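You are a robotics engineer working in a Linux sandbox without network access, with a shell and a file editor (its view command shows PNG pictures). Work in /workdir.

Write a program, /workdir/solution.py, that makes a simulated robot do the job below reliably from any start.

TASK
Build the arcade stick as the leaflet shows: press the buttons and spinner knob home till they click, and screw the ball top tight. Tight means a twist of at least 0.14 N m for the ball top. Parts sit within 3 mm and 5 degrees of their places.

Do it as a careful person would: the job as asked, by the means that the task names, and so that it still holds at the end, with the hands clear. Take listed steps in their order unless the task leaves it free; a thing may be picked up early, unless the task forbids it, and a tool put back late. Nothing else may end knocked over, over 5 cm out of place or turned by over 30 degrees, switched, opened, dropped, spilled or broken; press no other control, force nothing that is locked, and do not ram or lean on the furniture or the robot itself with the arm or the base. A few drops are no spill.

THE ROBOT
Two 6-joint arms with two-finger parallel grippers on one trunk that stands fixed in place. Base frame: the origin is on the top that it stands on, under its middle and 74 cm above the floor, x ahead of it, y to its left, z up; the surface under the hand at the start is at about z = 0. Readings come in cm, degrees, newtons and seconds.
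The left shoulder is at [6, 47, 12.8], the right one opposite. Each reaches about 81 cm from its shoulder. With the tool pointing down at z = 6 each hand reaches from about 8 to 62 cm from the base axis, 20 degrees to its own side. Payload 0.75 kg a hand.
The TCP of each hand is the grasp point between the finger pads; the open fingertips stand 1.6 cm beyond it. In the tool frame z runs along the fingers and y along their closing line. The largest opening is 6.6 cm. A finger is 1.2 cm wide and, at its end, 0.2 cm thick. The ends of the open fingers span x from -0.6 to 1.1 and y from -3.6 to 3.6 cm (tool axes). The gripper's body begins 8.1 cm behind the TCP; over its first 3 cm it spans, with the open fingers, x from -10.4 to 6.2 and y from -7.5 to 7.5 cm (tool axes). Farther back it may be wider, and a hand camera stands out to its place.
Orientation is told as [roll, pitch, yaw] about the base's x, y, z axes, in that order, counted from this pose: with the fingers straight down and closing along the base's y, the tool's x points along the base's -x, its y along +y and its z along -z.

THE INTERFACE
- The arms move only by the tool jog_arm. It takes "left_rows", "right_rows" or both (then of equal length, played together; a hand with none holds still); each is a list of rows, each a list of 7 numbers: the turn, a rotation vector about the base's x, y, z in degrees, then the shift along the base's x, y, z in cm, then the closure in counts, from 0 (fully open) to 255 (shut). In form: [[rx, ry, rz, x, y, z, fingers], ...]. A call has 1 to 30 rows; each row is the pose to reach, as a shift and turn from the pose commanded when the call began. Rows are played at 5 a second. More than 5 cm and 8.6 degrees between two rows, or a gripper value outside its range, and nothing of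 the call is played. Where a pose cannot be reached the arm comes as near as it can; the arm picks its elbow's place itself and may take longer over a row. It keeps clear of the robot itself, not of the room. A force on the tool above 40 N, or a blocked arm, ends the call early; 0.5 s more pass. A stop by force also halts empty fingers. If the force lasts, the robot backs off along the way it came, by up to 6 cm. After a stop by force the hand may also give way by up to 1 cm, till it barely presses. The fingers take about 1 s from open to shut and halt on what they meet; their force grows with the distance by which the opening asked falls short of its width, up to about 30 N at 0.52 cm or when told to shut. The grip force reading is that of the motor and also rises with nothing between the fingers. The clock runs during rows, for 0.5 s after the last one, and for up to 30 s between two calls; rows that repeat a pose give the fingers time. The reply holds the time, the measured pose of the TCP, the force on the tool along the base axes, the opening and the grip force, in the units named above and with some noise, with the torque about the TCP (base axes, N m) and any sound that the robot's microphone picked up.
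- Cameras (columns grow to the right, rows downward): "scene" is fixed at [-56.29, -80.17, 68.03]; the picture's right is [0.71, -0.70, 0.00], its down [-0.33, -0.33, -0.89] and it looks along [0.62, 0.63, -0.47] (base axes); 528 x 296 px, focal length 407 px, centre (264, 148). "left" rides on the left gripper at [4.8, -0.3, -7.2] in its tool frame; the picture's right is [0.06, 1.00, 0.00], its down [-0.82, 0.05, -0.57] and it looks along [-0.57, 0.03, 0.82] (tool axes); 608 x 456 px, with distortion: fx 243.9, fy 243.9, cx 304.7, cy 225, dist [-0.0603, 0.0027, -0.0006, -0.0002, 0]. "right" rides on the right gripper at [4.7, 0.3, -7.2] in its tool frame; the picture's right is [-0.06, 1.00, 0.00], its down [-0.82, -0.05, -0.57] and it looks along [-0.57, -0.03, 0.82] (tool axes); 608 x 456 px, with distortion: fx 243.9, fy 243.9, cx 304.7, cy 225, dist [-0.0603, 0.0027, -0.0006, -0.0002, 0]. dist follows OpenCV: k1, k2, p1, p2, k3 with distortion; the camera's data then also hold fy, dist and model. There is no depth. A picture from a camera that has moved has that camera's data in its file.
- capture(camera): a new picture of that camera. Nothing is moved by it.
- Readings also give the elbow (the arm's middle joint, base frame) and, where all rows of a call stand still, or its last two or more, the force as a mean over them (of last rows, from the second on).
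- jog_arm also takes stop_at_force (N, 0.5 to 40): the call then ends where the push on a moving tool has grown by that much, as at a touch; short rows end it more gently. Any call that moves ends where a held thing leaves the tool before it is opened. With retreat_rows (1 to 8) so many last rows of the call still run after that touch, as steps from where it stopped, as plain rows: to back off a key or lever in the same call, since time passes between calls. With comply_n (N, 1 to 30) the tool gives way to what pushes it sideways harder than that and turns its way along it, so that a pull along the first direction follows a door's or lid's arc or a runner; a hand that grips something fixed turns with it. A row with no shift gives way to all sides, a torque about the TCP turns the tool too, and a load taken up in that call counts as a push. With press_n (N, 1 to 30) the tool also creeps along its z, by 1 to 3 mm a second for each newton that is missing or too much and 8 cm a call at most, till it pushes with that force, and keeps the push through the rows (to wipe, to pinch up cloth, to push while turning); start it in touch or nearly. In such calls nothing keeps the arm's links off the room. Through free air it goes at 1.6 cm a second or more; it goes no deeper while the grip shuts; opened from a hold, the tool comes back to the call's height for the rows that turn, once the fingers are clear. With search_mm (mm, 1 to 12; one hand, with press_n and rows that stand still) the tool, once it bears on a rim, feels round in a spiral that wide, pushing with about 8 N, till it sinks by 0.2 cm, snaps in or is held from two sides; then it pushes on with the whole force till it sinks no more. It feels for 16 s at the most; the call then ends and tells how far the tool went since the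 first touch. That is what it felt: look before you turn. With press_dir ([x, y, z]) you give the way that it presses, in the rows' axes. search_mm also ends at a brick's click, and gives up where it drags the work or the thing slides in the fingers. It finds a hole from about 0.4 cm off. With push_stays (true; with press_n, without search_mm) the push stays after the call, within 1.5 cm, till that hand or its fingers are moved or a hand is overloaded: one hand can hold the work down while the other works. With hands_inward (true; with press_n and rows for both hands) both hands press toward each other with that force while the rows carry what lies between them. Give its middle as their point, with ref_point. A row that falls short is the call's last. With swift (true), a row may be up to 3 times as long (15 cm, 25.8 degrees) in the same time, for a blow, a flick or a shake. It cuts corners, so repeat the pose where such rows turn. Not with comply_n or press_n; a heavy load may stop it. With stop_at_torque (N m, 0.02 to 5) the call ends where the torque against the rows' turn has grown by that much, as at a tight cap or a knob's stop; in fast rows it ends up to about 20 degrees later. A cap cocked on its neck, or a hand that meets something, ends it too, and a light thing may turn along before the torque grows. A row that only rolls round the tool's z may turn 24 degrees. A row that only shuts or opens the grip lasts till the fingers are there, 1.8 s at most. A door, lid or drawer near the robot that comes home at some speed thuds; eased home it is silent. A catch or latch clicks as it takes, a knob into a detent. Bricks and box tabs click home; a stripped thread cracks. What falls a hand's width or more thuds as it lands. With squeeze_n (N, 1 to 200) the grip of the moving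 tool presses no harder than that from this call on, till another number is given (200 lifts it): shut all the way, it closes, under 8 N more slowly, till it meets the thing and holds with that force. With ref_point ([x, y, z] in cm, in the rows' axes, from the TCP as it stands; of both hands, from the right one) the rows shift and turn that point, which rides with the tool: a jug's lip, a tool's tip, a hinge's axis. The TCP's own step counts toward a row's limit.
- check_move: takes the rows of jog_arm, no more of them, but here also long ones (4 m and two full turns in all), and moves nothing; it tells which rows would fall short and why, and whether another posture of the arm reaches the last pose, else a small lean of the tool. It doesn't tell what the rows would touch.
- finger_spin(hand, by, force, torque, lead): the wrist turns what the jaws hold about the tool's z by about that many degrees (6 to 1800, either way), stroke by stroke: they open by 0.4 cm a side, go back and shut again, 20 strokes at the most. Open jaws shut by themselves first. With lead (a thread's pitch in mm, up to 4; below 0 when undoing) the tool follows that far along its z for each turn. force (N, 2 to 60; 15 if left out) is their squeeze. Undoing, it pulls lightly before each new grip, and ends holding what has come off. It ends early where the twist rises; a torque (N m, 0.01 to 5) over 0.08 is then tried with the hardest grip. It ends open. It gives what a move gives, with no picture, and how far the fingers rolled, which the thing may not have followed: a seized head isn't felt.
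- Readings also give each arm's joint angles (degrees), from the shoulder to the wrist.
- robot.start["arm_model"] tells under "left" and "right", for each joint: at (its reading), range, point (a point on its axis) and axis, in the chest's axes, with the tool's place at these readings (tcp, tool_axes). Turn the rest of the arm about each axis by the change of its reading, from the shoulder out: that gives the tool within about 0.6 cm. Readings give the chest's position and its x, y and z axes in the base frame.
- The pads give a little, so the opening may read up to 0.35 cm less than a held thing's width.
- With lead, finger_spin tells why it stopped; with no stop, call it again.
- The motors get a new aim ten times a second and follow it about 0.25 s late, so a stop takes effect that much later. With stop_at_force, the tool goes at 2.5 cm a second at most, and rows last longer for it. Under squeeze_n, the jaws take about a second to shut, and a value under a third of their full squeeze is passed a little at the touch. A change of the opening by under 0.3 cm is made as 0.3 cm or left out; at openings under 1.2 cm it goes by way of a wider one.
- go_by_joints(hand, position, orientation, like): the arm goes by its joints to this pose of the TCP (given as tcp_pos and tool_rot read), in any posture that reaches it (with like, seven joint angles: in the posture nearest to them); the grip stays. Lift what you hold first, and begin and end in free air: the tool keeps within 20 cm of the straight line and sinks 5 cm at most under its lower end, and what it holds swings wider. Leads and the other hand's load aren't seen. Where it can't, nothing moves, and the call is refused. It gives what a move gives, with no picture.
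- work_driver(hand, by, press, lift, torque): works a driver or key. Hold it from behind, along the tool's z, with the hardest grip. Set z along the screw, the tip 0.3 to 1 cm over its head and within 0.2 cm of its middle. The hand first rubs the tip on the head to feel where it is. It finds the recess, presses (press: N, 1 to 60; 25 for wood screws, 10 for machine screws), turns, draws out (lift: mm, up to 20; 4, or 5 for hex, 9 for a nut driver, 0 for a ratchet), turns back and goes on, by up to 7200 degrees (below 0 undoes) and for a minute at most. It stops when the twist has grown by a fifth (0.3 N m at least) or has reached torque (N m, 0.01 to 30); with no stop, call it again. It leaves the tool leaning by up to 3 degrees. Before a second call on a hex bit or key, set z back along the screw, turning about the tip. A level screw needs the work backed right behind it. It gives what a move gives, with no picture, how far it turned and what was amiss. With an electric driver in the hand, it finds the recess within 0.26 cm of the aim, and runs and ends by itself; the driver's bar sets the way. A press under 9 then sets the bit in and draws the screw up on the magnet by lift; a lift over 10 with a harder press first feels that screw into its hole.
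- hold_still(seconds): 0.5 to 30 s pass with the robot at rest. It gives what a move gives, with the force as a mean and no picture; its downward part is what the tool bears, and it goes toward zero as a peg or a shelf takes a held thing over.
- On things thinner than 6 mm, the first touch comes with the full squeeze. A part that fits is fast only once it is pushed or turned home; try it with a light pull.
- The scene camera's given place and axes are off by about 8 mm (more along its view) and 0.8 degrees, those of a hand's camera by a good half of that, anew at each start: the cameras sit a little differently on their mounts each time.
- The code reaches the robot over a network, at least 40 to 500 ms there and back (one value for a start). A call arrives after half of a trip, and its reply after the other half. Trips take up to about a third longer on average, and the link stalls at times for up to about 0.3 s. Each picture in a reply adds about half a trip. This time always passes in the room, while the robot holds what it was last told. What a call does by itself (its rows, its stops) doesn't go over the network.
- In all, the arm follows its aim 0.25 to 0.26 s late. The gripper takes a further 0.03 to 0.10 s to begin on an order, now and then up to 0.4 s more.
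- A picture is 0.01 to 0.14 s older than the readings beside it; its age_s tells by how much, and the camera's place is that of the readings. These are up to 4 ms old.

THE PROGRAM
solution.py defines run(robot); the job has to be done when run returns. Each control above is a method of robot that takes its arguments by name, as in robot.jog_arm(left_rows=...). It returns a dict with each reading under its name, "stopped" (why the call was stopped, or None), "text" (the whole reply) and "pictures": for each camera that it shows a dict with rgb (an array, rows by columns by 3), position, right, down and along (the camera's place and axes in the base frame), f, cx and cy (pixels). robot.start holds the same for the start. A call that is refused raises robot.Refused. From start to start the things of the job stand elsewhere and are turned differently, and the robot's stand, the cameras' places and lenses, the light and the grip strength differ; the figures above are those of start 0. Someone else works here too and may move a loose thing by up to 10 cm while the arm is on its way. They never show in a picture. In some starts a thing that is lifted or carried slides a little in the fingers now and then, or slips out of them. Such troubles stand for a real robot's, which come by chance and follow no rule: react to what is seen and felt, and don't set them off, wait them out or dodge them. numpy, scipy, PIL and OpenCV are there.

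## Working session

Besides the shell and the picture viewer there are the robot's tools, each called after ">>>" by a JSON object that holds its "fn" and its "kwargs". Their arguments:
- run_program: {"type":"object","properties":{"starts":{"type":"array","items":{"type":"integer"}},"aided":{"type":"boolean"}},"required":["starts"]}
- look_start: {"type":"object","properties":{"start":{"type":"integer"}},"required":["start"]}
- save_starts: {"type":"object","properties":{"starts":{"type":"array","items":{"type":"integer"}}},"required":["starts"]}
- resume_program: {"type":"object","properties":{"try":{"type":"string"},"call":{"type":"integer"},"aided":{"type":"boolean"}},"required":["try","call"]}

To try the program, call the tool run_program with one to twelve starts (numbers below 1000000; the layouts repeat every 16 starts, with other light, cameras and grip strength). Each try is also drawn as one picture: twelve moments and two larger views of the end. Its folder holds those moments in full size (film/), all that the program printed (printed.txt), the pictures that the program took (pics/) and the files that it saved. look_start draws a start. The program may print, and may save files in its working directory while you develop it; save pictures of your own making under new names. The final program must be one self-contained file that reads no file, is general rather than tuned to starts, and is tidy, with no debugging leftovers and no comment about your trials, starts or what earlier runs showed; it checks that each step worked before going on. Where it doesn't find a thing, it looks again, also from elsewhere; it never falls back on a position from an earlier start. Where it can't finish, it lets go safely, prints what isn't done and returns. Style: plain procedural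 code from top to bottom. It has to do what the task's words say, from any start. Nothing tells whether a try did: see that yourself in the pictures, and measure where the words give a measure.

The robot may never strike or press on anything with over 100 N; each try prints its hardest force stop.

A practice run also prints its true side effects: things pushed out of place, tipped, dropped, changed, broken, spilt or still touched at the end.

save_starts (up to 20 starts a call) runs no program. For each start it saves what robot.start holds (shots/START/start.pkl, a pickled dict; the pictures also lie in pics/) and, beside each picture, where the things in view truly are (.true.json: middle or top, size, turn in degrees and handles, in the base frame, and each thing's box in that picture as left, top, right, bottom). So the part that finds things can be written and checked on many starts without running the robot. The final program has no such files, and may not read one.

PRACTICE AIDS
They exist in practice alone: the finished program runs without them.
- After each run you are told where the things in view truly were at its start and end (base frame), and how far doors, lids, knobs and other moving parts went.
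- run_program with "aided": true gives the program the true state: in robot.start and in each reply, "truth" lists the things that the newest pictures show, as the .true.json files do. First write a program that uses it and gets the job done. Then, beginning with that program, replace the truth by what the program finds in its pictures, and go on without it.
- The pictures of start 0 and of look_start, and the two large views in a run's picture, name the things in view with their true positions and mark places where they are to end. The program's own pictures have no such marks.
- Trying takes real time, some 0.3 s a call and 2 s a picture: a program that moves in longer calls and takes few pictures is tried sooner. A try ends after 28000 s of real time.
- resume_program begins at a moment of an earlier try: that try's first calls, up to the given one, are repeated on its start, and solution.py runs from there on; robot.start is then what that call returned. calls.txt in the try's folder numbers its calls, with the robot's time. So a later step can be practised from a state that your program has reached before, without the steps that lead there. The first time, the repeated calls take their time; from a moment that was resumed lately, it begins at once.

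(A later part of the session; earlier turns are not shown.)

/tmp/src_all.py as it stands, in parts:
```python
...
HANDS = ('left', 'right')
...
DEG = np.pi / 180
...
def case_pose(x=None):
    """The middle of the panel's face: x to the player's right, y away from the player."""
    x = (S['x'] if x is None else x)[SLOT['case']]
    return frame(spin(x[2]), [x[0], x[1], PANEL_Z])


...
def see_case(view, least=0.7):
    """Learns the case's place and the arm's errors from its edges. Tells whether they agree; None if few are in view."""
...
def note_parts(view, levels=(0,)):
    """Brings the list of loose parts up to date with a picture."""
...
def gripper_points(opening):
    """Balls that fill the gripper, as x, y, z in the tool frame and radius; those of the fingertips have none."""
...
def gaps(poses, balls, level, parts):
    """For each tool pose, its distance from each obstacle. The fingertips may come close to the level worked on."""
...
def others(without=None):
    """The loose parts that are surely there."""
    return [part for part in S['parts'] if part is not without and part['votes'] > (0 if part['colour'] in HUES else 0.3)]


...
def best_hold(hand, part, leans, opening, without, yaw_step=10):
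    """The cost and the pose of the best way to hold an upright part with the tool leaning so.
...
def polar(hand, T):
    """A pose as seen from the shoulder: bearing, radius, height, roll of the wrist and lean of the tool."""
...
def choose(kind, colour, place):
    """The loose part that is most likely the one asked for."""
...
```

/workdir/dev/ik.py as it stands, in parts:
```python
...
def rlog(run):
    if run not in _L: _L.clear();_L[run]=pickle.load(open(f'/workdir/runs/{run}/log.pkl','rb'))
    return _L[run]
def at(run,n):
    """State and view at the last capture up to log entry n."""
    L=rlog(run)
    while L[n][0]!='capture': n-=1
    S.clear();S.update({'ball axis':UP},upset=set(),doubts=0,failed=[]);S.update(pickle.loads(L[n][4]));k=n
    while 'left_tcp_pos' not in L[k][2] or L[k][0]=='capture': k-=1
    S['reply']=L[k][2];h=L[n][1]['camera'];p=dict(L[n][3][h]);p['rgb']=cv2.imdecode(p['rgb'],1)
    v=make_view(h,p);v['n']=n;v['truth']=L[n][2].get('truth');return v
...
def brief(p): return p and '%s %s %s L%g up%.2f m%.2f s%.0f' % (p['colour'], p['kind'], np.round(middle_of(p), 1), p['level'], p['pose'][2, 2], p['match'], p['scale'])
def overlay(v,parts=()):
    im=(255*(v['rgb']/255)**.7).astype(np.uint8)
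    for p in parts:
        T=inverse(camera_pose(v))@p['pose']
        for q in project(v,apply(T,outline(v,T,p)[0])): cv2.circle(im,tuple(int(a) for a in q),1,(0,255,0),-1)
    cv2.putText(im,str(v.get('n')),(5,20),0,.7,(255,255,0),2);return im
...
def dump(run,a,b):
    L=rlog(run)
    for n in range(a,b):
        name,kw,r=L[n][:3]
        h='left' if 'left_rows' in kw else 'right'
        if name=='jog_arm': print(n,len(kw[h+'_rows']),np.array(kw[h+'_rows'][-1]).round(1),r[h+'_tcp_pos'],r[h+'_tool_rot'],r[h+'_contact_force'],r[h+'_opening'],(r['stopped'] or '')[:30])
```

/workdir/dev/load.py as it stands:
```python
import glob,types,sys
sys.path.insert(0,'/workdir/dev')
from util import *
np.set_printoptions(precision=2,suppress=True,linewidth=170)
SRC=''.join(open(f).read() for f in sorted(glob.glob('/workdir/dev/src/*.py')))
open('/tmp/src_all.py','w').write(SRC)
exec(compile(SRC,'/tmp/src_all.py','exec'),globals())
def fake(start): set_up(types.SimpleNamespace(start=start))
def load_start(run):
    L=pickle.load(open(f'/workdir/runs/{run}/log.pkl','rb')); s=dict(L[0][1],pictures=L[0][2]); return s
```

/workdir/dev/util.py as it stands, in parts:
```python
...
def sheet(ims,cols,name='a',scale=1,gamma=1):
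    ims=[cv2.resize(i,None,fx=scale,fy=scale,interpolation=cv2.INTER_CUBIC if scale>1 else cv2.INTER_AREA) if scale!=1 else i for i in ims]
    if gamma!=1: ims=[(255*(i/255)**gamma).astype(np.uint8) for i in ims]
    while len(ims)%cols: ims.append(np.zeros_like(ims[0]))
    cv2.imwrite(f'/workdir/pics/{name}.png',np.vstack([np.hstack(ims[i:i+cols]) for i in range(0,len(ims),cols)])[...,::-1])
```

```bash
cd /workdir/dev; for s in 64 74 67 65; do echo "#### $s"; ./sy 027_start$s 0 9999 150 | awk '/DROP/{on=1} on{print} /do_step/{on=0}' | grep -v -E 'press_n|see_held ok|press_home OK|see_seated OK|finger_spin|see_hole' > /tmp/d$s.txt; wc -l /tmp/d$s.txt; done; head -60 /tmp/d64.txt
```

```text
#### 64
93 /tmp/d64.txt
#### 74
74 /tmp/d74.txt
#### 67
97 /tmp/d67.txt
#### 65
120 /tmp/d65.txt
93 DROP (far, 1) [39.91 4.1 9.78] 7 19
95 travel FAIL left [31.65 -0.85 11.54] [40.06 4.09 12.94]
95 enter FAIL 0
97 look_near (left, array([40.06, 4.09, 12.94]), yellow)
97 choose (large, yellow, (far, 1)) yellow large [39.8 4.1 6.7] L5.5 up1.00 m0.92 s10 v0.5
97 plan_carry (left, tilt, 14, 14, side, 0.0, roll, 2, -28, None) 1.2
107 pick_up OK 3.16 yellow large [39.8 4.1 6.8] L5.5 up1.00 m0.98 s16 v1.0 (large, [39.5, 4.2, 10.4], 2)
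118 enter OK [-0.76 0.06 3.19]
134 do_step ===== OK (large, yellow, (far, 1))
360 DROP (near, 3) [27.4 -8.26 11.8 ] 16 19
362 travel FAIL right [27.15 -8.19 11.4 ] [27.44 -8.2 14.78]
362 enter FAIL 0
364 look_near (right, array([27.44, -8.2 , 14.78]), red)
364 choose (large, red, (near, 3)) red large [26.7 -8.6 7. ] L5.5 up-0.85 m0.80 s11 v0.4
364 plan_turn (right, tilt, -28, 28, side, 0.0, roll, 1, -2, array([ 40. , -26. , 0. , 0.07])) 4.5
366 pick_up FAIL 4.79 None (large, [26.7, -8.0, 6.3], 31)
366 choose (large, red, (near, 3)) red large [26.4 28.4 1.2] L0 up1.00 m0.93 s7 v1.0
366 plan_carry (left, tilt, 14, 14, side, 0.0, roll, 2, 9, None) 10.4
369 pick_up FAIL 4.79 None (shaft, [27.0, 23.0, 1.3], 0)
369 choose (large, red, (near, 3)) red sleeve [27. 23. 1.3] L0 up1.00 m0.76 s6 v1.0
369 plan_carry (left, tilt, 14, 14, side, 0.0, roll, -11, 9, None) 10.6
371 pick_up FAIL 4.79 None (shaft, [27.0, 23.0, 1.3], 0)
371 choose (large, red, (near, 3)) None
412 survey True [ 29.97 2.01 270.35] [50.12 1.47] [36.86 33.32] 
412 choose (large, red, (near, 3)) red large [26.6 -7.8 7. ] L5.5 up-0.86 m0.87 s8 v1.0
412 plan_turn (right, tilt, 14, -42, side, 0.0, roll, 101, -27, array([ 38. , -30. , 0. , 0.08])) 26.9
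414 pick_up FAIL 4.79 None (large, [26.7, -8.0, 6.3], 31)
414 choose (large, red, (near, 3)) red large [27.5 -8.3 6.9] L5.5 up-0.86 m0.63 s20 v1.0
414 plan_turn (right, tilt, -14, 49, side, 0.0, roll, 102, 119, array([ 40. , -26. , 0. , 0.07])) 19.2
416 pick_up FAIL 4.79 None (large, [26.7, -8.0, 6.3], 31)
416 choose (large, red, (near, 3)) red large [26.3 28.4 1.2] L0 up1.00 m0.92 s7 v1.0
416 plan_carry (left, tilt, 14, 14, side, 0.0, roll, 2, 9, None) 10.2
420 pick_up FAIL 4.79 None (shaft, [27.0, 23.0, 1.3], 0)
420 choose (large, red, (near, 3)) red sleeve [27. 23. 1.3] L0 up1.00 m0.82 s5 v1.0
420 plan_carry (left, tilt, 14, 14, side, 0.0, roll, -11, 9, None) 10.4
422 pick_up FAIL 4.79 None (shaft, [27.0, 23.0, 1.3], 0)
422 choose (large, red, (near, 3)) red washer [36.9 33.3 2.1] L2 up1.00 m1.00 s7 v1.0
422 plan_carry (left, tilt, 14, 14, side, 0.0, roll, -86, 9, None) 22.8
424 pick_up FAIL 4.79 None (dust , [36.9, 33.2, 2.1], 0)
424 choose (large, red, (near, 3)) None
466 survey True [ 29.97 2.02 270.38] [49.43 1.56] [36.86 33.32] 
466 choose (large, red, (near, 3)) red large [27.2 -8.3 6.7] L5.5 up1.00 m0.80 s8 v1.0
466 plan_carry (right, tilt, 30, 30, side, 0.0, roll, -11, -12, None) 7.6
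468 pick_up FAIL 4.79 None (large, [26.7, -8.0, 6.3], 31)
468 choose (large, red, (near, 3)) red large [26.6 -8.6 7. ] L5.5 up-0.83 m0.59 s20 v1.0
468 plan_turn (right, tilt, -28, 28, side, 0.0, roll, -5, 3, array([ 8. , -10. , 0. , 0.06])) 2.9
470 pick_up FAIL 4.79 None (large, [26.7, -8.0, 6.3], 31)
470 choose (large, red, (near, 3)) red large [26.9 -8. 6.8] L5.5 up-1.00 m0.72 s18 v1.0
470 plan_turn (right, tilt, 42, -42, side, 0.0, roll, -18, -29, array([ 36. , -30. , 0. , 0.07])) 2.4
472 pick_up FAIL 4.79 None (large, [26.7, -8.0, 6.3], 31)
472 choose (large, red, (near, 3)) red large [26.2 -8.6 7. ] L5.5 up-0.87 m0.55 s23 v1.0
472 plan_turn (right, tilt, 21, -42, side, 0.0, roll, 19, -29, array([ 36. , -30. , 0. , 0.07])) 1.3
474 pick_up FAIL 4.79 None (large, [26.7, -8.0, 6.3], 31)
474 choose (large, red, (near, 3)) red large [26.8 -8.7 7.1] L5.5 up-0.82 m0.60 s20 v1.0
474 plan_turn (right, tilt, -28, 28, side, 0.0, roll, 12, 8, array([12. , -6. , 0. , 0.05])) 5.1
476 pick_up FAIL 4.79 None (large, [26.7, -8.0, 6.3], 31)
476 choose (large, red, (near, 3)) red large [26.4 28.3 1.2] L0 up1.00 m0.94 s7 v1.0
476 plan_carry (left, tilt, 14, 14, side, 0.0, roll, 2, 9, None) 10.3
479 pick_up FAIL 4.79 None (shaft, [27.0, 23.0, 1.3], 0)
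479 choose (large, red, (near, 3)) red sleeve [27. 23. 1.3] L0 up1.00 m0.76 s6 v1.0
```

```bash
cd /workdir/dev; sed -n '1,50p' /tmp/d74.txt | grep -v -E 'travel FAIL|enter FAIL 0'; echo; grep -v -E 'travel FAIL|enter FAIL 0' /tmp/d67.txt | head -80
```

```text
90 DROP (far, 1) [42.93 -5.94 9.9 ] 3 22
 91 {} heard: thud
94 look_near (right, array([43.17, -5.66, 12.79]), yellow)
94 choose (large, yellow, (far, 1)) yellow large [ 54.4 -30.8 1.2] L0 up1.00 m0.86 s7 v1.0
94 plan_carry (right, tilt, 14, 14, side, 0.0, roll, 2, 66, None) 1.6
105 pick_up FAIL 4.85 None (large, [48.3, -27.4, 1.2], 0)
105 choose (large, yellow, (far, 1)) yellow large [42.8 -7.4 1.5] L0 up0.09 m0.84 s9 v0.4
105 plan_turn (right, tilt, 7, -42, side, 0.0, roll, 24, -8, array([ 40. , -42. , 0. , 0.1])) 26.7
115 pick_up OK 3.16 yellow large [42.8 -7.3 1.4] L0 up0.09 m0.84 s16 v0.8 (large, [43.1, -7.4, 5.1], 82)
125 choose (large, yellow, (far, 1)) yellow large [ 39.9 -42. 1.7] L0 up0.83 m0.84 s6 v1.0
125 plan_turn (right, tilt, 0, -35, side, 0.0, roll, -9, -8, array([ 40. , -42. , 0. , 0.01])) 0.0
127 pick_up FAIL 4.86 None (large, [42.0, -42.4, 1.2], 0)
127 choose (large, yellow, (far, 1)) yellow large [ 41.7 -42.4 1. ] L0 up1.00 m0.89 s15 v1.0
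127 plan_carry (right, tilt, 7, 7, side, 0.0, roll, 3, 66, None) 0.9
137 pick_up OK 3.16 yellow large [ 41.8 -42.4 1. ] L0 up1.00 m0.93 s17 v1.0 (large, [41.6, -42.6, 4.8], 1)
151 enter OK [-0.97 0.07 1.16]
167 do_step ===== OK (large, yellow, (far, 1))
389 DROP (near, 3) [ 25.68 -29.06 10.93] 11 25
 390 {} heard: thud
393 look_near (right, array([ 25.92, -28.78, 13.82]), red)
393 choose (large, red, (near, 3)) red large [ 27. -29. 1.5] L0 up-0.85 m0.81 s9 v0.4
393 plan_turn (right, tilt, -35, 28, side, 0.0, roll, 5, -3, array([ 38. , -26. , 0. , 0.03])) 0.1
395 pick_up FAIL 4.8 None (large, [27.3, -28.8, 1.2], 0)
395 choose (large, red, (near, 3)) red sleeve [42.6 26. 1.3] L0 up1.00 m0.85 s6 v1.0
395 plan_carry (left, tilt, 7, 7, side, 0.0, roll, 0, -55, None) 1.9
398 pick_up FAIL 4.84 None (shaft, [43.2, 25.9, 1.3], 0)
398 choose (large, red, (near, 3)) None
439 survey True [ 23.23 1.1 107.9 ] [51.59 -1.25] [41.97 41.74] 
439 choose (large, red, (near, 3)) red large [31.9 33.1 1.2] L0 up1.00 m0.94 s7 v1.0
439 plan_carry (left, tilt, 7, 7, side, 0.0, roll, -42, -55, None) 2.1
442 pick_up FAIL 4.8 None (small, [31.8, 28.9, 1.2], 0)
442 choose (large, red, (near, 3)) red large [ 27. -28.9 1.2] L0 up1.00 m0.88 s7 v1.0
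442 plan_carry (right, tilt, 0, 0, side, 0.0, roll, -1, 46, array([17.59, -6.18, 5.5 , 1.03])) 5.6
452 pick_up OK 3.18 red large [ 27.1 -28.8 1. ] L0 up1.00 m0.94 s16 v1.0 (large, [26.9, -29.2, 3.9], 1)
462 choose (large, red, (near, 3)) red large [17.6 -6.2 6.8] L5.5 up1.00 m0.94 s6 v1.0
462 plan_carry (left, tilt, 7, 7, side, 0.0, roll, -12, -55, None) 2.5
474 pick_up OK 3.17 red large [17.6 -6.2 6.9] L5.5 up1.00 m0.91 s17 v1.0 (large, [17.9, -6.0, 10.3], 1)
489 enter OK [-1.09 0.06 1.88]
504 do_step ===== OK (large, red, (near, 3))
514 DROP (back, 0) [22.52 10.23 11.05] 12 21
520 look_near (left, array([22.55, 9.91, 13.92]), white)
520 choose (small, white, (back, 0)) white small [21.3 9.1 6.9] L5.5 up-0.78 m1.05 s11 v0.6
520 plan_turn (left, tilt, -35, 21, side, 0.0, roll, 49, -13, array([40. , 10. , 0. , 0.06])) 47.4
526 look_near (left, array([21.28, 9.09, 6.89]), white)
526 pick_up FAIL 6.6 None (small, [21.7, 9.3, 7.0], 138)

113 DROP (far, 1) [ 17.25 -15.86 6.4 ] 1 16
117 look_near (right, array([ 17.22, -15.51, 9.46]), yellow)
117 choose (large, yellow, (far, 1)) yellow large [ 29.4 -33.1 1.2] L0 up1.00 m0.90 s7 v1.0
117 plan_carry (right, tilt, 7, 7, side, 0.0, roll, -1, 37, None) 0.6
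126 pick_up OK 3.16 yellow large [ 29.4 -33. 1.1] L0 up1.00 m0.88 s16 v1.0 (large, [29.5, -32.7, 1.2], 0)
137 enter OK [-1.07 0.11 1.06]
153 do_step ===== OK (large, yellow, (far, 1))
394 DROP (near, 3) [ 9.87 -21.23 11. ] 9 18
 395 {} heard: thud
398 look_near (right, array([ 10.02, -20.75, 13.84]), red)
398 choose (large, red, (near, 3)) red large [ 16.8 -27.9 1.2] L0 up1.00 m0.86 s9 v0.4
398 plan_carry (right, tilt, 0, 0, side, 0.0, roll, -1, 144, None) 4.6
407 pick_up OK 3.14 red large [ 16.8 -27.8 1. ] L0 up1.00 m0.94 s16 v1.0 (large, [16.4, -28.0, 4.0], 1)
422 enter OK [-0.87 0.18 1.66]
438 do_step ===== OK (large, red, (near, 3))
451 DROP (back, 0) [21.46 16.46 13.02] 22 30
455 look_near (left, array([21.75, 16.22, 16.01]), white)
455 choose (small, white, (back, 0)) white small [24.9 9.1 6.8] L5.5 up1.00 m1.13 s9 v0.7
455 plan_carry (left, tilt, 0, 0, side, 0.0, roll, -6, 32, None) 0.1
465 pick_up OK 2.56 white small [24.9 9.1 6.9] L5.5 up1.00 m1.28 s16 v1.0 (small, [24.8, 9.6, 10.4], 2)
475 enter OK [-1.07 0.05 1.9 ]
491 do_step ===== OK (small, white, (back, 0))
501 DROP (back, 1) [26.04 16.53 10.9 ] 13 22
507 look_near (left, array([26.14, 16.21, 13.75]), orange)
507 choose (small, orange, (back, 1)) orange small [19.8 10.5 6.7] L5.5 up1.00 m0.94 s11 v0.5
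507 plan_carry (left, tilt, 0, 0, side, 0.0, roll, -11, -36, None) 0.4
517 pick_up OK 2.56 orange small [19.8 10.6 6.9] L5.5 up1.00 m0.96 s16 v1.0 (small, [19.6, 11.1, 10.3], 2)
527 enter OK [-1.06 0.02 0.82]
543 do_step ===== OK (small, orange, (back, 1))
628 DROP knob [ 7.06 19.91 13.17] 6 16
 629 {} heard: thud
632 look_near (left, array([ 7.33, 19.58, 15.33]), grey)
632 choose (knob, grey, knob) grey knob [ 7.4 19.6 0.9] L0 up1.00 m1.10 s9 v0.7
632 plan_carry (left, tilt, -12, -12, side, 0.0, roll, -92, 75, None) 1.7
641 pick_up OK 3.04 grey knob [ 7.3 19.6 0.9] L0 up1.00 m1.03 s16 v1.0 (spinn, [7.1, 20.3, 3.6], 1)
652 enter OK [0.85 0.04 1. ]
667 do_step ===== OK (knob, grey, knob)
678 DROP sleeve [ 2.8 24.17 13.09] 11 25
 679 {} heard: thud
682 look_near (left, array([ 2.92, 23.67, 15.86]), red)
682 choose (sleeve, red, sleeve) red sleeve [ 3.9 33.1 0.6] L0 up-0.00 m0.86 s9 v0.4
682 plan_turn (left, tilt, -28, 49, side, 0.0, roll, 14, -106, array([48. , 36. , 0. , 0.13])) 7.6
684 pick_up FAIL 3.04 None (shaft, [3.9, 33.4, 0.7], 90)
684 choose (sleeve, red, sleeve) red sleeve [ 4. 33.1 0.6] L0 up-0.01 m0.90 s16 v0.9
684 plan_turn (left, tilt, -14, -42, side, 0.0, roll, 15, 11, array([42. , 40. , 0. , 0.12])) 66.7
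686 pick_up FAIL 3.04 None (shaft, [3.9, 33.4, 0.7], 90)
686 choose (sleeve, red, sleeve) red sleeve [ 4. 33.1 0.5] L0 up0.00 m0.90 s16 v1.0
686 plan_turn (left, tilt, -28, 49, side, 0.0, roll, 14, -106, array([48. , 36. , 0. , 0.13])) 7.4
695 pick_up OK 1.2 red sleeve [ 4. 33.1 0.6] L0 up-0.00 m0.90 s16 v1.0 (shaft, [3.8, 33.8, 3.8], 89)
706 choose (sleeve, red, sleeve) red sleeve [48. 36. 1.3] L0 up1.00 m0.90 s6 v1.0
706 plan_carry (left, tilt, -12, -12, side, 0.0, roll, 64, 67, None) 1.8
717 pick_up OK 1.18 red sleeve [48.1 36.1 1.3] L0 up1.00 m0.82 s14 v1.0 (shaft, [47.4, 36.5, 4.8], 178)
727 enter OK [2.59 0.17 0.34]
730 do_step ===== OK (sleeve, red, sleeve)
740 DROP washer [18.94 16.6 12.96] 14 17
750 look_near (left, array([19.13, 16.49, 14.05]), red)
750 choose (washer, red, washer) None
791 survey True [ 19.85 6.67 269.87] [38.42 7.68] [28.94 35.13] 
791 choose (washer, red, washer) red ball [11.4 31.3 1.6] L0 up1.00 m0.89 s7 v0.9
791 plan_carry (left, tilt, 0, 0, side, 0.0, roll, 1, -32, None) 1.9
794 pick_up FAIL 5.4 None (dust , [18.7, 16.9, 7.9], 44)
794 choose (washer, red, washer) red ball [18.6 15.9 7.1] L5.5 up1.00 m0.64 s7 v0.2
794 plan_carry (left, tilt, 0, 0, side, 0.0, roll, 8, -32, None) 2.4
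804 look_near (left, array([18.57, 15.95, 5.59]), red)
804 pick_up FAIL 6.6 None (shaft, [18.6, 16.8, 6.9], 180)
804 choose (washer, red, washer) None
846 survey True [ 19.85 6.68 269.86] [38.42 7.68] [28.94 35.13] 
846 choose (washer, red, washer) red ball [11.4 31.3 1.6] L0 up1.00 m0.87 s7 v0.8
846 plan_carry (left, tilt, 0, 0, side, 0.0, roll, 1, -42, None) 1.8
849 pick_up FAIL 5.4 None (dust , [18.7, 16.9, 7.9], 44)
849 choose (washer, red, washer) red ball [18.4 15.7 7.1] L5.5 up1.00 m0.61 s6 v0.2
849 plan_carry (left, tilt, 0, 0, side, 0.0, roll, -81, -42, None) 2.3
851 pick_up FAIL 5.4 None (shaft, [18.6, 16.8, 6.9], 180)
851 choose (washer, red, washer) None
893 survey True [ 19.84 6.68 269.87] [38.42 7.68] [28.94 35.13] 
893 choose (washer, red, washer) red ball [11.4 31.3 1.6] L0 up1.00 m0.94 s7 v0.9
893 plan_carry (left, tilt, 0, 0, side, 0.0, roll, 1, -42, None) 1.8
896 pick_up FAIL 5.4 None (dust , [18.7, 16.9, 7.9], 44)
896 choose (washer, red, washer) red ball [18.4 15.9 7.1] L5.5 up1.00 m0.63 s7 v0.2
896 plan_carry (left, tilt, 0, 0, side, 0.0, roll, -81, -42, None) 2.3
```

```bash
cd /workdir/dev; sed -n '50,80p' /tmp/d74.txt | grep -v -E 'travel FAIL|enter FAIL 0'; ./sy 027_start74 640 900 150 | grep -v -E 'press_n|see_held ok|press_home OK|see_seated OK' | head -30; echo; grep -v -E 'travel FAIL|enter FAIL 0|choose' /tmp/d65.txt | cut -c1-130 | head -90
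```

```text
526 pick_up FAIL 6.6 None (small, [21.7, 9.3, 7.0], 138)
526 choose (small, white, (back, 0)) white small [21.3 9.1 6.9] L5.5 up-0.77 m1.04 s11 v0.6
526 plan_turn (left, tilt, -35, 21, side, 0.0, roll, 49, -13, array([40. , 10. , 0. , 0.06])) 47.2
532 look_near (left, array([21.28, 9.09, 6.93]), white)
532 pick_up FAIL 6.6 None (small, [21.7, 9.3, 7.0], 138)
532 choose (small, white, (back, 0)) white small [21.3 9.1 6.9] L5.5 up-0.78 m1.09 s11 v0.7
532 plan_turn (left, tilt, -7, 35, side, 0.0, roll, 47, -14, array([42. , 10. , 0. , 0.07])) 52.3
542 pick_up OK 2.58 white small [21.3 9.1 6.9] L5.5 up-0.77 m1.11 s17 v1.0 (small, [21.5, 9.7, 10.6], 145)
552 choose (small, white, (back, 0)) white small [41.9 10. 1.3] L0 up-0.18 m1.11 s6 v1.0
552 plan_turn (left, tilt, -14, 49, side, 0.0, roll, -15, -70, array([40. , 6. , 0. , 0.01])) 26.5
562 pick_up OK 2.48 white small [41. 10.5 1.3] L0 up0.12 m0.71 s16 v1.0 (small, [41.4, 10.9, 4.8], 84)
572 choose (small, white, (back, 0)) white small [40. 6. 1.2] L0 up1.00 m0.71 s6 v1.0
572 plan_carry (left, tilt, 7, 7, side, 0.0, roll, 0, -42, None) 0.4
582 pick_up OK 2.58 white small [40. 6.4 1.3] L0 up1.00 m1.15 s16 v1.0 (small, [40.2, 6.8, 4.7], 2)
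593 enter OK [-1.03 0.06 0.59]
609 do_step ===== OK (small, white, (back, 0))
619 DROP (back, 1) [15.94 1.5 8.91] 21 21
623 look_near (left, array([15.95, 1.38, 11.67]), orange)
623 choose (small, orange, (back, 1)) orange small [57.2 33.4 1.2] L0 up1.00 m0.93 s6 v1.0
623 plan_carry (left, tilt, 7, 7, side, 0.0, roll, 5, 18, None) 0.7
633 pick_up OK 2.57 orange small [57.2 33.3 1.1] L0 up1.00 m0.88 s16 v1.0 (small, [57.5, 33.4, 4.8], 2)
645 enter OK [-0.81 0.1 0.87]
661 do_step ===== OK (small, orange, (back, 1))
645 enter OK [-0.81 0.1 0.87]
661 do_step ===== OK (small, orange, (back, 1))
661 choose (small, orange, (back, 2)) orange small [8.2 6.5 1.2] L0 up-1.00 m0.67 s9 v0.3
661 plan_turn None inf
703 survey True [ 23.23 1.11 107.91] [51.59 -1.25] [41.97 41.74] 
703 choose (small, orange, (back, 2)) orange small [8.2 6.5 1.2] L0 up1.00 m0.91 s6 v1.0
703 plan_carry (left, tilt, -12, -12, side, -0.3, roll, 127, 4, array([36. , 18. , 0. , 0.09])) 56.9
706 pick_up FAIL 4.2 None (small, [8.7, 6.7, 1.2], 180)
706 choose (small, orange, (back, 2)) orange small [8.1 6.4 1.1] L0 up-1.00 m0.94 s16 v1.0
706 plan_turn None inf
748 survey True [ 23.23 1.1 107.92] [50.97 -1.45] [41.97 41.74] 
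748 choose (small, orange, (back, 2)) orange small [8.1 6.5 1.2] L0 up1.00 m0.87 s7 v1.0
748 plan_carry (left, tilt, -12, -12, side, 0.0, roll, 106, -21, None) 40.2
751 pick_up FAIL 4.2 None (small, [8.7, 6.7, 1.2], 180)
751 choose (small, orange, (back, 2)) orange small [8.1 6.4 1.1] L0 up-1.00 m0.94 s16 v1.0
751 plan_turn None inf
793 survey True [ 23.22 1.11 107.92] [51.59 -1.25] [41.97 41.74] 
793 choose (small, orange, (back, 2)) orange small [8.2 6.5 1.2] L0 up1.00 m0.93 s7 v1.0
793 plan_carry (left, tilt, -12, -12, side, 0.0, roll, 106, -21, None) 43.6
796 pick_up FAIL 4.2 None (small, [8.7, 6.7, 1.2], 180)
796 choose (small, orange, (back, 2)) orange small [8.1 6.4 1.1] L0 up-1.00 m0.94 s16 v1.0
796 plan_turn None inf
796 do_step ===== FAIL (small, orange, (back, 2))

94 DROP (far, 1) [ 29.77 -37.8 10.84] 4 20
 95 {} heard: thud
98 look_near (right, array([ 30.16, -37.63, 13.88]), yellow)
98 plan_carry (right, tilt, 0, 0, side, 0.0, roll, 1, 61, None) 0.3
108 pick_up OK 3.19 yellow large [ 44.7 -40.6 1.3] L0 up1.00 m0.93 s16 v1.0 (large, [43.8, -40.4, 4.8], 1)
118 enter OK [-1.06 0.13 0.98]
134 do_step ===== OK (large, yellow, (far, 1))
338 DROP (near, 3) [ 32.55 -18.64 10.88] 16 19
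342 look_near (right, array([ 32.64, -18.55, 13.74]), red)
342 plan_turn (right, tilt, -21, 49, side, 0.0, roll, -81, 104, array([ 48. , -34. , 0. , 0.12])) 7.7
352 pick_up OK 3.16 red large [ 15.2 -11.3 1.5] L0 up0.09 m0.78 s15 v0.6 (large, [14.4, -11.7, 5.0], 84)
363 plan_carry (right, tilt, 7, 7, side, 0.0, roll, -17, -7, None) 5.6
374 pick_up OK 3.16 red large [ 48.2 -34.4 1.1] L0 up1.00 m0.88 s15 v1.0 (large, [47.5, -34.1, 4.7], 2)
385 enter OK [-0.82 0.01 1.51]
401 do_step ===== OK (large, red, (near, 3))
412 DROP (back, 0) [18.47 -6. 6.51] 1 19
416 look_near (right, array([18.58, -5.76, 9.49]), white)
416 plan_carry (right, tilt, 7, 7, side, 0.0, roll, -54, -27, None) 1.0
425 pick_up OK 2.59 white small [ 20.8 -16.4 1.3] L0 up1.00 m1.00 s16 v1.0 (small, [20.1, -16.8, 3.8], 1)
435 enter OK [-1.2 0.07 0.57]
451 do_step ===== OK (small, white, (back, 0))
463 DROP (back, 1) [14.58 -6.12 11.53] 24 27
 464 {} heard: thud
467 look_near (left, array([14.67, -5.85, 14.11]), orange)
467 plan_carry (left, tilt, 7, 7, side, 0.0, roll, -2, 1, array([14. , -6. , 0. , 0.11])) 2.5
476 pick_up OK 2.57 orange small [29.7 28.5 1.2] L0 up1.00 m0.91 s17 v1.0 (small, [28.4, 29.0, 3.9], 1)
486 plan_carry (right, tilt, 0, 0, side, 0.0, roll, 1, 15, None) 0.3
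498 pick_up OK 2.57 orange small [13.8 -6. 1.1] L0 up1.00 m0.96 s16 v1.0 (small, [13.1, -6.5, 4.8], 2)
509 enter OK [-0.83 0.08 1.54]
525 do_step ===== OK (small, orange, (back, 1))
675 DROP knob [35.01 10.44 9.92] 15 20
 676 {} heard: thud
683 look_near (left, array([35.1 , 10.45, 12.15]), grey)
683 plan_turn (right, tilt, 42, -35, side, 0.0, roll, -17, 16, array([ 16. , -12. , 0. , 0.09])) 4.3
695 pick_up OK 3.05 grey knob [12. 19.3 1.4] L0 up-0.01 m0.89 s19 v0.8 (spinn, [11.0, 19.0, 5.0], 89)
705 plan_carry (left, tilt, 22, 22, side, 0.0, roll, 0, -9, None) 3.7
716 pick_up OK 3.1 grey knob [ 16.2 -11.5 0.9] L0 up1.00 m0.91 s19 v1.0 (spinn, [15.5, -11.3, 4.5], 2)
731 enter OK [ 1.02 0.28 13.53]
735 see_seated FAIL [0.7 0.03 0.44] (spinn, [41.5, 2.2, 7.5], 14)
754 plan_carry (left, tilt, 14, 14, side, 0.0, roll, -5, 51, None) 3.4
764 pick_up OK 3.05 grey knob [17.8 2.2 0.9] L0 up1.00 m0.89 s17 v1.0 (spinn, [16.9, 2.7, 4.4], 1)
776 enter OK [0.69 0.04 7.1 ]
790 do_step ===== OK (knob, grey, knob)
800 DROP sleeve [29.94 18.61 9.65] 12 21
 801 {} heard: thud
808 look_near (left, array([30.19, 18.5 , 12.36]), red)
808 plan_turn (left, tilt, 35, -42, side, 0.0, roll, -70, -50, array([18. , 16. , 0. , 0.05])) 12.4
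815 pick_up FAIL 3.0 None (shaft, [13.1, 30.9, 0.7], 90)
815 plan_turn (left, tilt, 35, -42, side, 0.0, roll, -72, -50, array([18. , 16. , 0. , 0.05])) 14.7
822 pick_up FAIL 3.0 None (shaft, [13.1, 30.9, 0.7], 90)
822 plan_turn (left, tilt, 35, -42, side, 0.0, roll, -72, -50, array([18. , 16. , 0. , 0.05])) 18.9
829 pick_up FAIL 3.0 None (shaft, [13.1, 30.9, 0.7], 90)
829 plan_turn (left, tilt, 35, -42, side, 0.0, roll, -72, -50, array([18. , 16. , 0. , 0.05])) 22.6
838 pick_up FAIL 3.0 None (shaft, [13.1, 30.9, 0.7], 90)
838 plan_turn (left, tilt, 35, -42, side, 0.0, roll, -72, -50, array([18. , 16. , 0. , 0.05])) 26.9
845 pick_up FAIL 3.0 None (shaft, [13.1, 30.9, 0.7], 90)
845 plan_carry None inf
887 survey True [ 35.37 -8.34 269.39] [54.96 -5.63] [45.14 21.87] 
887 plan_turn (left, tilt, -35, 49, side, 0.0, roll, -66, -124, array([ 8. , 12. , 0. , 0.06])) 3.1
897 pick_up OK 1.19 red sleeve [14. 30.7 0.5] L0 up0.00 m0.91 s17 v1.0 (shaft, [13.1, 31.3, 3.9], 89)
906 plan_carry (left, tilt, 7, 7, side, 0.0, roll, -3, -2, None) 1.6
916 pick_up OK 1.22 red sleeve [ 8.1 12.1 1.2] L0 up1.00 m0.85 s17 v1.0 (shaft, [7.1, 12.7, 3.9], 179)
928 enter OK [2.66 0.1 0.31]
931 do_step ===== OK (sleeve, red, sleeve)
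942 DROP washer [45.27 21.8 13.4 ] 3 19
 943 {} heard: thud
946 look_near (left, array([45.35, 21.72, 14.9 ]), red)
946 plan_carry (left, tilt, 14, 14, side, 0.0, roll, -7, 58, None) 2.3
956 pick_up OK 3.62 red washer [54.9 15.1 0.1] L0 up1.00 m1.00 s17 v1.0 (dust , [53.9, 15.8, 3.5], 2)
971 enter OK [0.09 0.1 2.09]
975 do_step ===== OK (washer, red, washer)
992 DROP ball [33.85 1.71 12.6 ] 28 28
996 look_near (left, array([34.11, 1.7 , 14.87]), red)
996 plan_turn (right, tilt, 49, -35, side, 0.0, roll, 93, -53, array([ 40. , -32. , 0. , 0.13])) 3.3
1008 pick_up OK 3.24 red ball [ 7.9 -0.9 1.7] L0 up0.00 m0.79 s22 v0.7 (large, [31.1, -7.2, 5.2], 0)
1014 see_underside False [-0.79 0.02 -0.62] lean 8 []
1025 plan_carry (right, tilt, 0, 0, side, 0.0, roll, -1, 3, array([16. , -2. , 0. , 0.03])) 5.0
1035 pick_up OK 3.32 red ball [ 18.1 -12.1 1.6] L0 up1.00 m0.92 s16 v1.0 (large, [31.1, -7.2, 5.2], 0)
1041 see_underside True [-0.01 0.01 -1. ] lean 62 []
1051 plan_carry (left, tilt, 0, 0, side, 0.0, roll, -1, 88, None) 3.0
1062 pick_up OK 3.24 red ball [16. -2.1 1.6] L0 up1.00 m0.91 s18 v1.0 (large, [31.1, -7.2, 5.2], 0)
1066 see_underside True [ 0. -0. -1.] lean 63 []
1077 enter OK [3.12 0.06 0.63]
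1113 do_step ===== OK (ball, red, ball)
```

```bash
cd /workdir/runs; for f in 01[6-9]*/say.txt 02[0-7]*/say.txt; do grep -H -B3 -A1 'left the tool\|slip\|slid' $f | sed 's/  */ /g; s/say.txt//' | cut -c1-200; done | head -70
```

```text
016_start0/-587 1074s pick_up FAIL 4.79 None ('spinn', [51.2, 43.3, 0.9], 0)
016_start0/-587 1074s choose ('knob', 'grey', 'knob') grey knob [50.8 43.6 1.7] L0 up-0.03 m0.67 s18 v1.0
016_start0/-587 1074s plan_carry ('left', 'tilt', 0, 'roll', 4, -2, None) 0.0
016_start0/: 597 jog_arm {} stopped in row 3 (left hand): the held thing left the tool; the commanded pose is now the measured one
016_start0/-597 1087s pick_up FAIL 0.0 grey knob [50.7 43.6 1.7] L0 up-0.04 m0.63 s18 v1.0 ('spinn', [50.7, 43.4, 0.9], 0)
017_start0/-0 1070s choose ('knob', 'grey', 'knob') grey knob [50.9 43.3 0.9] L0 up1.00 m0.82 s13 v1.0
017_start0/-0 1070s plan_carry ('left', 'tilt', 0, 0, 'side', 0.0, 'roll', 5, 38, None) 0.1
017_start0/: 10 jog_arm {} stopped in row 3 (left hand): the held thing left the tool; the commanded pose is now the measured one
017_start0/-10 1083s pick_up FAIL 0.0 grey knob [50.9 43.6 0.9] L0 up1.00 m0.59 s17 v1.0 ('spinn', [50.5, 44.5, 0.9], 0)
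018_start0/-74 1209s pick_up OK 3.72 red washer [36.9 33.3 2. ] L2 up1.00 m1.00 s16 v1.0 ('dust ', [36.5, 33.3, 4.7], 1)
018_start0/-76 1213s see_held ok [0.98 0.98] [0.22 0. 0.88] lean 1.5 ('dust ', [29.0, 11.9, 12.8], 1)
018_start0/-79 1216s see_held ok [1. 1.] [0.21 0. 0.87] lean 0.4 ('dust ', [28.6, 11.7, 10.3], 1)
018_start0/: 86 jog_arm {} stopped in row 3 (left hand): the held thing left the tool; the commanded pose is now the measured one
018_start0/-87 1224s see_held FAIL [0.17 0.16] [0.21 0. 0.87] lean 0.2 ('shaft', [28.6, 11.9, 6.9], 0)
020_start10/-187 370s choose ('large', 'blue', ('far', 2)) blue large [ 45.8 -20.8 1.2] L0 up1.00 m0.90 s7 v1.0
020_start10/-187 370s plan_carry ('right', 'tilt', 14, 14, 'side', 0.0, 'roll', -3, 24, None) 1.3
020_start10/-198 390s pick_up OK 3.17 blue large [ 45.8 -20.7 1.1] L0 up1.00 m0.81 s17 v1.0 ('large', [46.0, -21.1, 4.7], 1)
020_start10/: 199 jog_arm {} heard: thud stopped in row 7 (right hand): the held thing left the tool; the commanded pose is now the measured one
020_start10/-199 392s travel FAIL right [19.72 6.73 11.33] [ 45.69 -19.79 14.7 ]
--
020_start10/-224 436s choose ('large', 'blue', ('far', 2)) blue large [ 40. -39.8 1.6] L0 up-0.08 m0.82 s6 v1.0
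020_start10/-224 436s plan_turn ('right', 'tilt', -28, 49, 'side', 0.0, 'roll', 168, 114, array([ 46. , -42. , 0. , 0.02])) 8.6
020_start10/-234 458s pick_up OK 3.17 blue large [ 40.8 -39.6 1.6] L0 up0.02 m0.64 s15 v1.0 ('large', [40.3, -40.1, 4.1], 83)
020_start10/: 235 jog_arm {} stopped in row 5 (right hand): the held thing left the tool; the commanded pose is now the measured one
020_start10/-235 459s travel FAIL right [ 46.27 -42.46 6.45] [ 37.82 -40.04 7.28]
025_start32/-263 527s choose ('large', 'green', ('far', 3)) green large [ 8.9 -10.2 1.2] L0 up1.00 m0.76 s10 v1.0
025_start32/-263 527s plan_carry ('right', 'tilt', 0, 0, 'side', 0.0, 'roll', 4, -7, None) 0.7
025_start32/-272 542s pick_up OK 3.17 green large [ 8.9 -10.1 1.2] L0 up1.00 m0.91 s18 v1.0 ('large', [8.5, -10.5, 3.7], 1)
025_start32/: 273 jog_arm {} heard: thud stopped in row 21 (right hand): the held thing left the tool; the commanded pose is now the measured one
025_start32/-273 548s travel FAIL right [31.23 -8. 11.27] [ 28.47 -11.34 13.73]
025_start43/-198 425s choose ('large', 'blue', ('far', 2)) blue large [ 19.6 -45.5 1.2] L0 up1.00 m0.83 s15 v0.4
025_start43/-198 425s plan_carry ('right', 'tilt', -24, -24, 'side', 0.0, 'roll', 4, -3, array([ 36. , -34. , 0. , 0.06])) 3.0
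025_start43/-207 444s pick_up OK 3.17 blue large [ 19.5 -45.5 1.3] L0 up1.00 m0.88 s16 v0.9 ('large', [19.5, -45.6, 4.4], 1)
025_start43/: 208 jog_arm {} heard: thud stopped in row 10 (right hand): the held thing left the tool; the commanded pose is now the measured one
025_start43/-208 447s travel FAIL right [ 36.6 -33.78 6.15] [ 31.16 -39.5 11.84]
```

```bash
cd /workdir/dev; export OMP_NUM_THREADS=1; cat > t55.py <<'E'
from ik import *
v=at('027_start74',706);see_case(v);note_parts(v,(0,));p=choose('small','orange',('back',2));print(brief(p),case_pose()[:2,3])
for hand in HANDS:
  for side in (0,-15,15):
    for tilt in (-28,-14,0,14,28,42):
        c,T=best_hold(hand,p,(tilt*DEG,side*DEG),'take',p)
        if np.isfinite(c): print(hand,side,tilt,round(c,1),round(polar(hand,T)[3]/DEG),gaps(T[None],gripper_points(4.2),0,others(p))[0].round(1))
sheet([overlay(at('027_start74',n)) for n in (706,)]+[overlay(at('027_start64',n)) for n in (366,470)]+[overlay(at('027_start67',n)) for n in (744,804,851)],3,scale=.75)
E
python t55.py
```

```text
orange small [8.1 6.4 1.1] L0 up-1.00 m0.92 s16 [23.23  1.1 ]
```

View /workdir/pics/a.png

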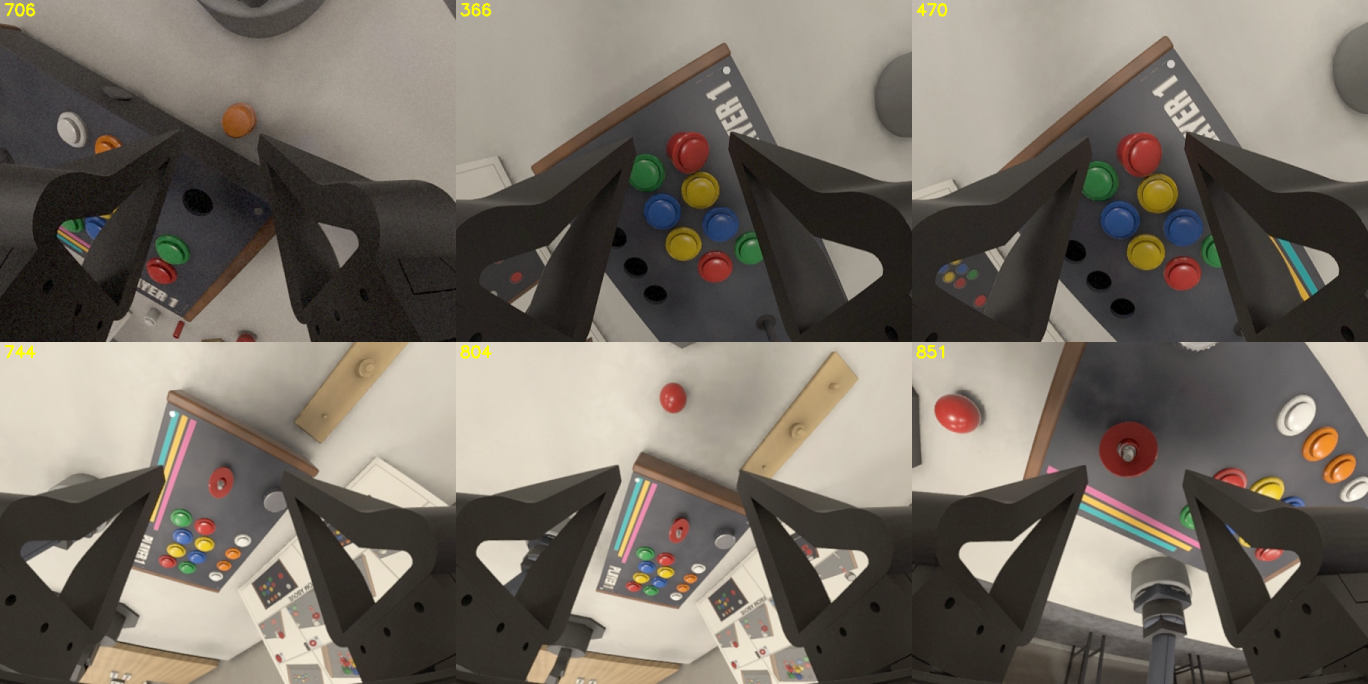

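```bash
cd /workdir/dev; export OMP_NUM_THREADS=1; ./sy 027_start65 808 823 260; python - <<'E'
from ik import *
dump('027_start65',808,816)
L=rlog('027_start65')
for n in range(809,816): print(n,L[n][0],L[n][2].get('left_joint angles'),[l[:250] for l in L[n][2]['text'].split('\n') if 'reach' in l or 'stop' in l])
dump('027_start74',94,106)
E
```

```text
808 look_near (left, array([30.19, 18.5 , 12.36]), red)
808 choose (sleeve, red, sleeve) red sleeve [14.1 30.8 0.6] L0 up-0.02 m0.86 s8 v0.4
808 plan_turn (left, tilt, 35, -42, side, 0.0, roll, -70, -50, array([18. , 16. , 0. , 0.05])) 12.4
815 pick_up FAIL 3.0 None (shaft, [13.1, 30.9, 0.7], 90)
815 choose (sleeve, red, sleeve) red sleeve [14.1 30.8 0.5] L0 up0.03 m0.85 s19 v0.9
815 plan_turn (left, tilt, 35, -42, side, 0.0, roll, -72, -50, array([18. , 16. , 0. , 0.05])) 14.7
822 pick_up FAIL 3.0 None (shaft, [13.1, 30.9, 0.7], 90)
822 choose (sleeve, red, sleeve) red sleeve [14.1 30.8 0.5] L0 up0.02 m0.84 s19 v1.0
822 plan_turn (left, tilt, 35, -42, side, 0.0, roll, -72, -50, array([18. , 16. , 0. , 0.05])) 18.9
809 14 [-33.6  19.3 -20.8 -15.1  11.1 -12.9 138. ] [13.72, 32.07, 7.51] [-2.9, -35.9, -130.4] [1.0, -0.6, -0.3] 3.0 
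811 4 [  0.6   0.1  -2.2  -0.1  -0.   -2.4 138. ] [13.55, 32.08, 5.28] [-3.1, -35.6, -132.5] [1.4, -0.9, 1.7] 3.0 
812 3 [  0.    0.    0.    0.   -0.1  -1.4 138. ] [13.54, 32.0, 3.88] [-3.2, -35.6, -132.6] [-0.4, 0.5, 2.1] 3.0 
813 2 [  0.    0.    0.   -0.   -0.   -0.9 138. ] [13.54, 31.98, 3.35] [-3.2, -35.6, -132.5] [0.3, 1.1, 2.4] 3.0 
814 6 [  0.   0.   0.   0.   0.   0. 138.] [13.52, 31.99, 3.34] [-3.2, -35.6, -132.5] [0.2, 0.3, 1.6] 3.0 
815 8 [  0.    0.    0.    0.    0.    4.5 138. ] [13.3, 32.15, 7.46] [-4.1, -35.9, -132.1] [0.1, -1.1, -2.6] 3.0 
809 jog_arm [22.6, -21.9, 0.0, 151.6, 35.2, 70.0, -127.0] []
810 capture None []
811 jog_arm [23.8, -16.8, 0.0, 153.3, 36.0, 64.8, -131.7] []
812 jog_arm [23.9, -13.5, 0.0, 154.3, 37.3, 61.4, -134.5] []
813 jog_arm [24.0, -12.2, 0.0, 154.8, 38.0, 59.9, -135.7] ["left hand out of reach, approached as far as the arm can: row 2 (row 2: the arm would meet the robot's body; short by 0.4 cm and 0.0 degrees)"]
814 jog_arm [24.0, -12.2, 0.0, 154.8, 38.0, 59.9, -135.7] []
815 jog_arm [23.9, -21.1, 0.0, 151.2, 34.3, 70.8, -127.3] []
95 20 [  7.  -11.5 -30.9  16.1 -20.  -12.4  69. ] [54.2, -31.35, 9.65] [3.8, -15.4, 15.4] [0.5, -0.1, 1.9] 4.8 
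97 6 [-0.2  0.9  0.2  0.4  0.1 -3.5 69. ] [54.45, -31.21, 6.06] [3.8, -14.5, 15.9] [-1.0, -0.7, 1.5] 4.8 
98 3 [ 0.   0.   0.   0.2 -0.1 -1.3 69. ] [54.71, -31.21, 4.79] [3.8, -14.6, 15.9] [0.5, 0.0, 1.6] 4.8 
99 2 [ 0.   0.   0.  -0.  -0.1 -1.  69. ] [54.75, -31.26, 3.83] [3.8, -14.6, 15.9] [0.1, 0.6, 1.6] 4.8 
100 1 [-0.1  0.1 -0.7 -0.  -0.1 -0.4 69. ] [54.67, -31.29, 3.39] [3.9, -14.7, 15.2] [0.3, 0.3, 1.0] 4.8 
101 1 [ 0.   0.   0.   0.  -0.1 -0.3 69. ] [54.71, -31.3, 3.12] [3.9, -14.7, 15.1] [0.9, -0.1, 2.1] 4.8 
102 6 [  0.   0.   0.   0.   0.   0. 253.] [54.69, -31.48, 2.93] [3.8, -14.5, 14.8] [0.2, -0.1, 0.4] 0.0 
103 6 [ 0.  0.  0.  0.  0.  0. 69.] [54.65, -31.47, 2.88] [3.9, -14.4, 14.8] [-0.2, 0.1, 0.5] 4.85 
104 8 [ 0.   0.   0.   0.   0.   4.5 69. ] [54.33, -31.56, 5.71] [4.0, -12.5, 14.9] [1.1, 0.0, -1.9] 4.85 
105 3 [ 0.   0.   0.   0.   0.   1.7 69. ] [54.49, -31.51, 7.49] [3.9, -12.7, 15.0] [1.8, 1.3, -0.8] 4.85 
```

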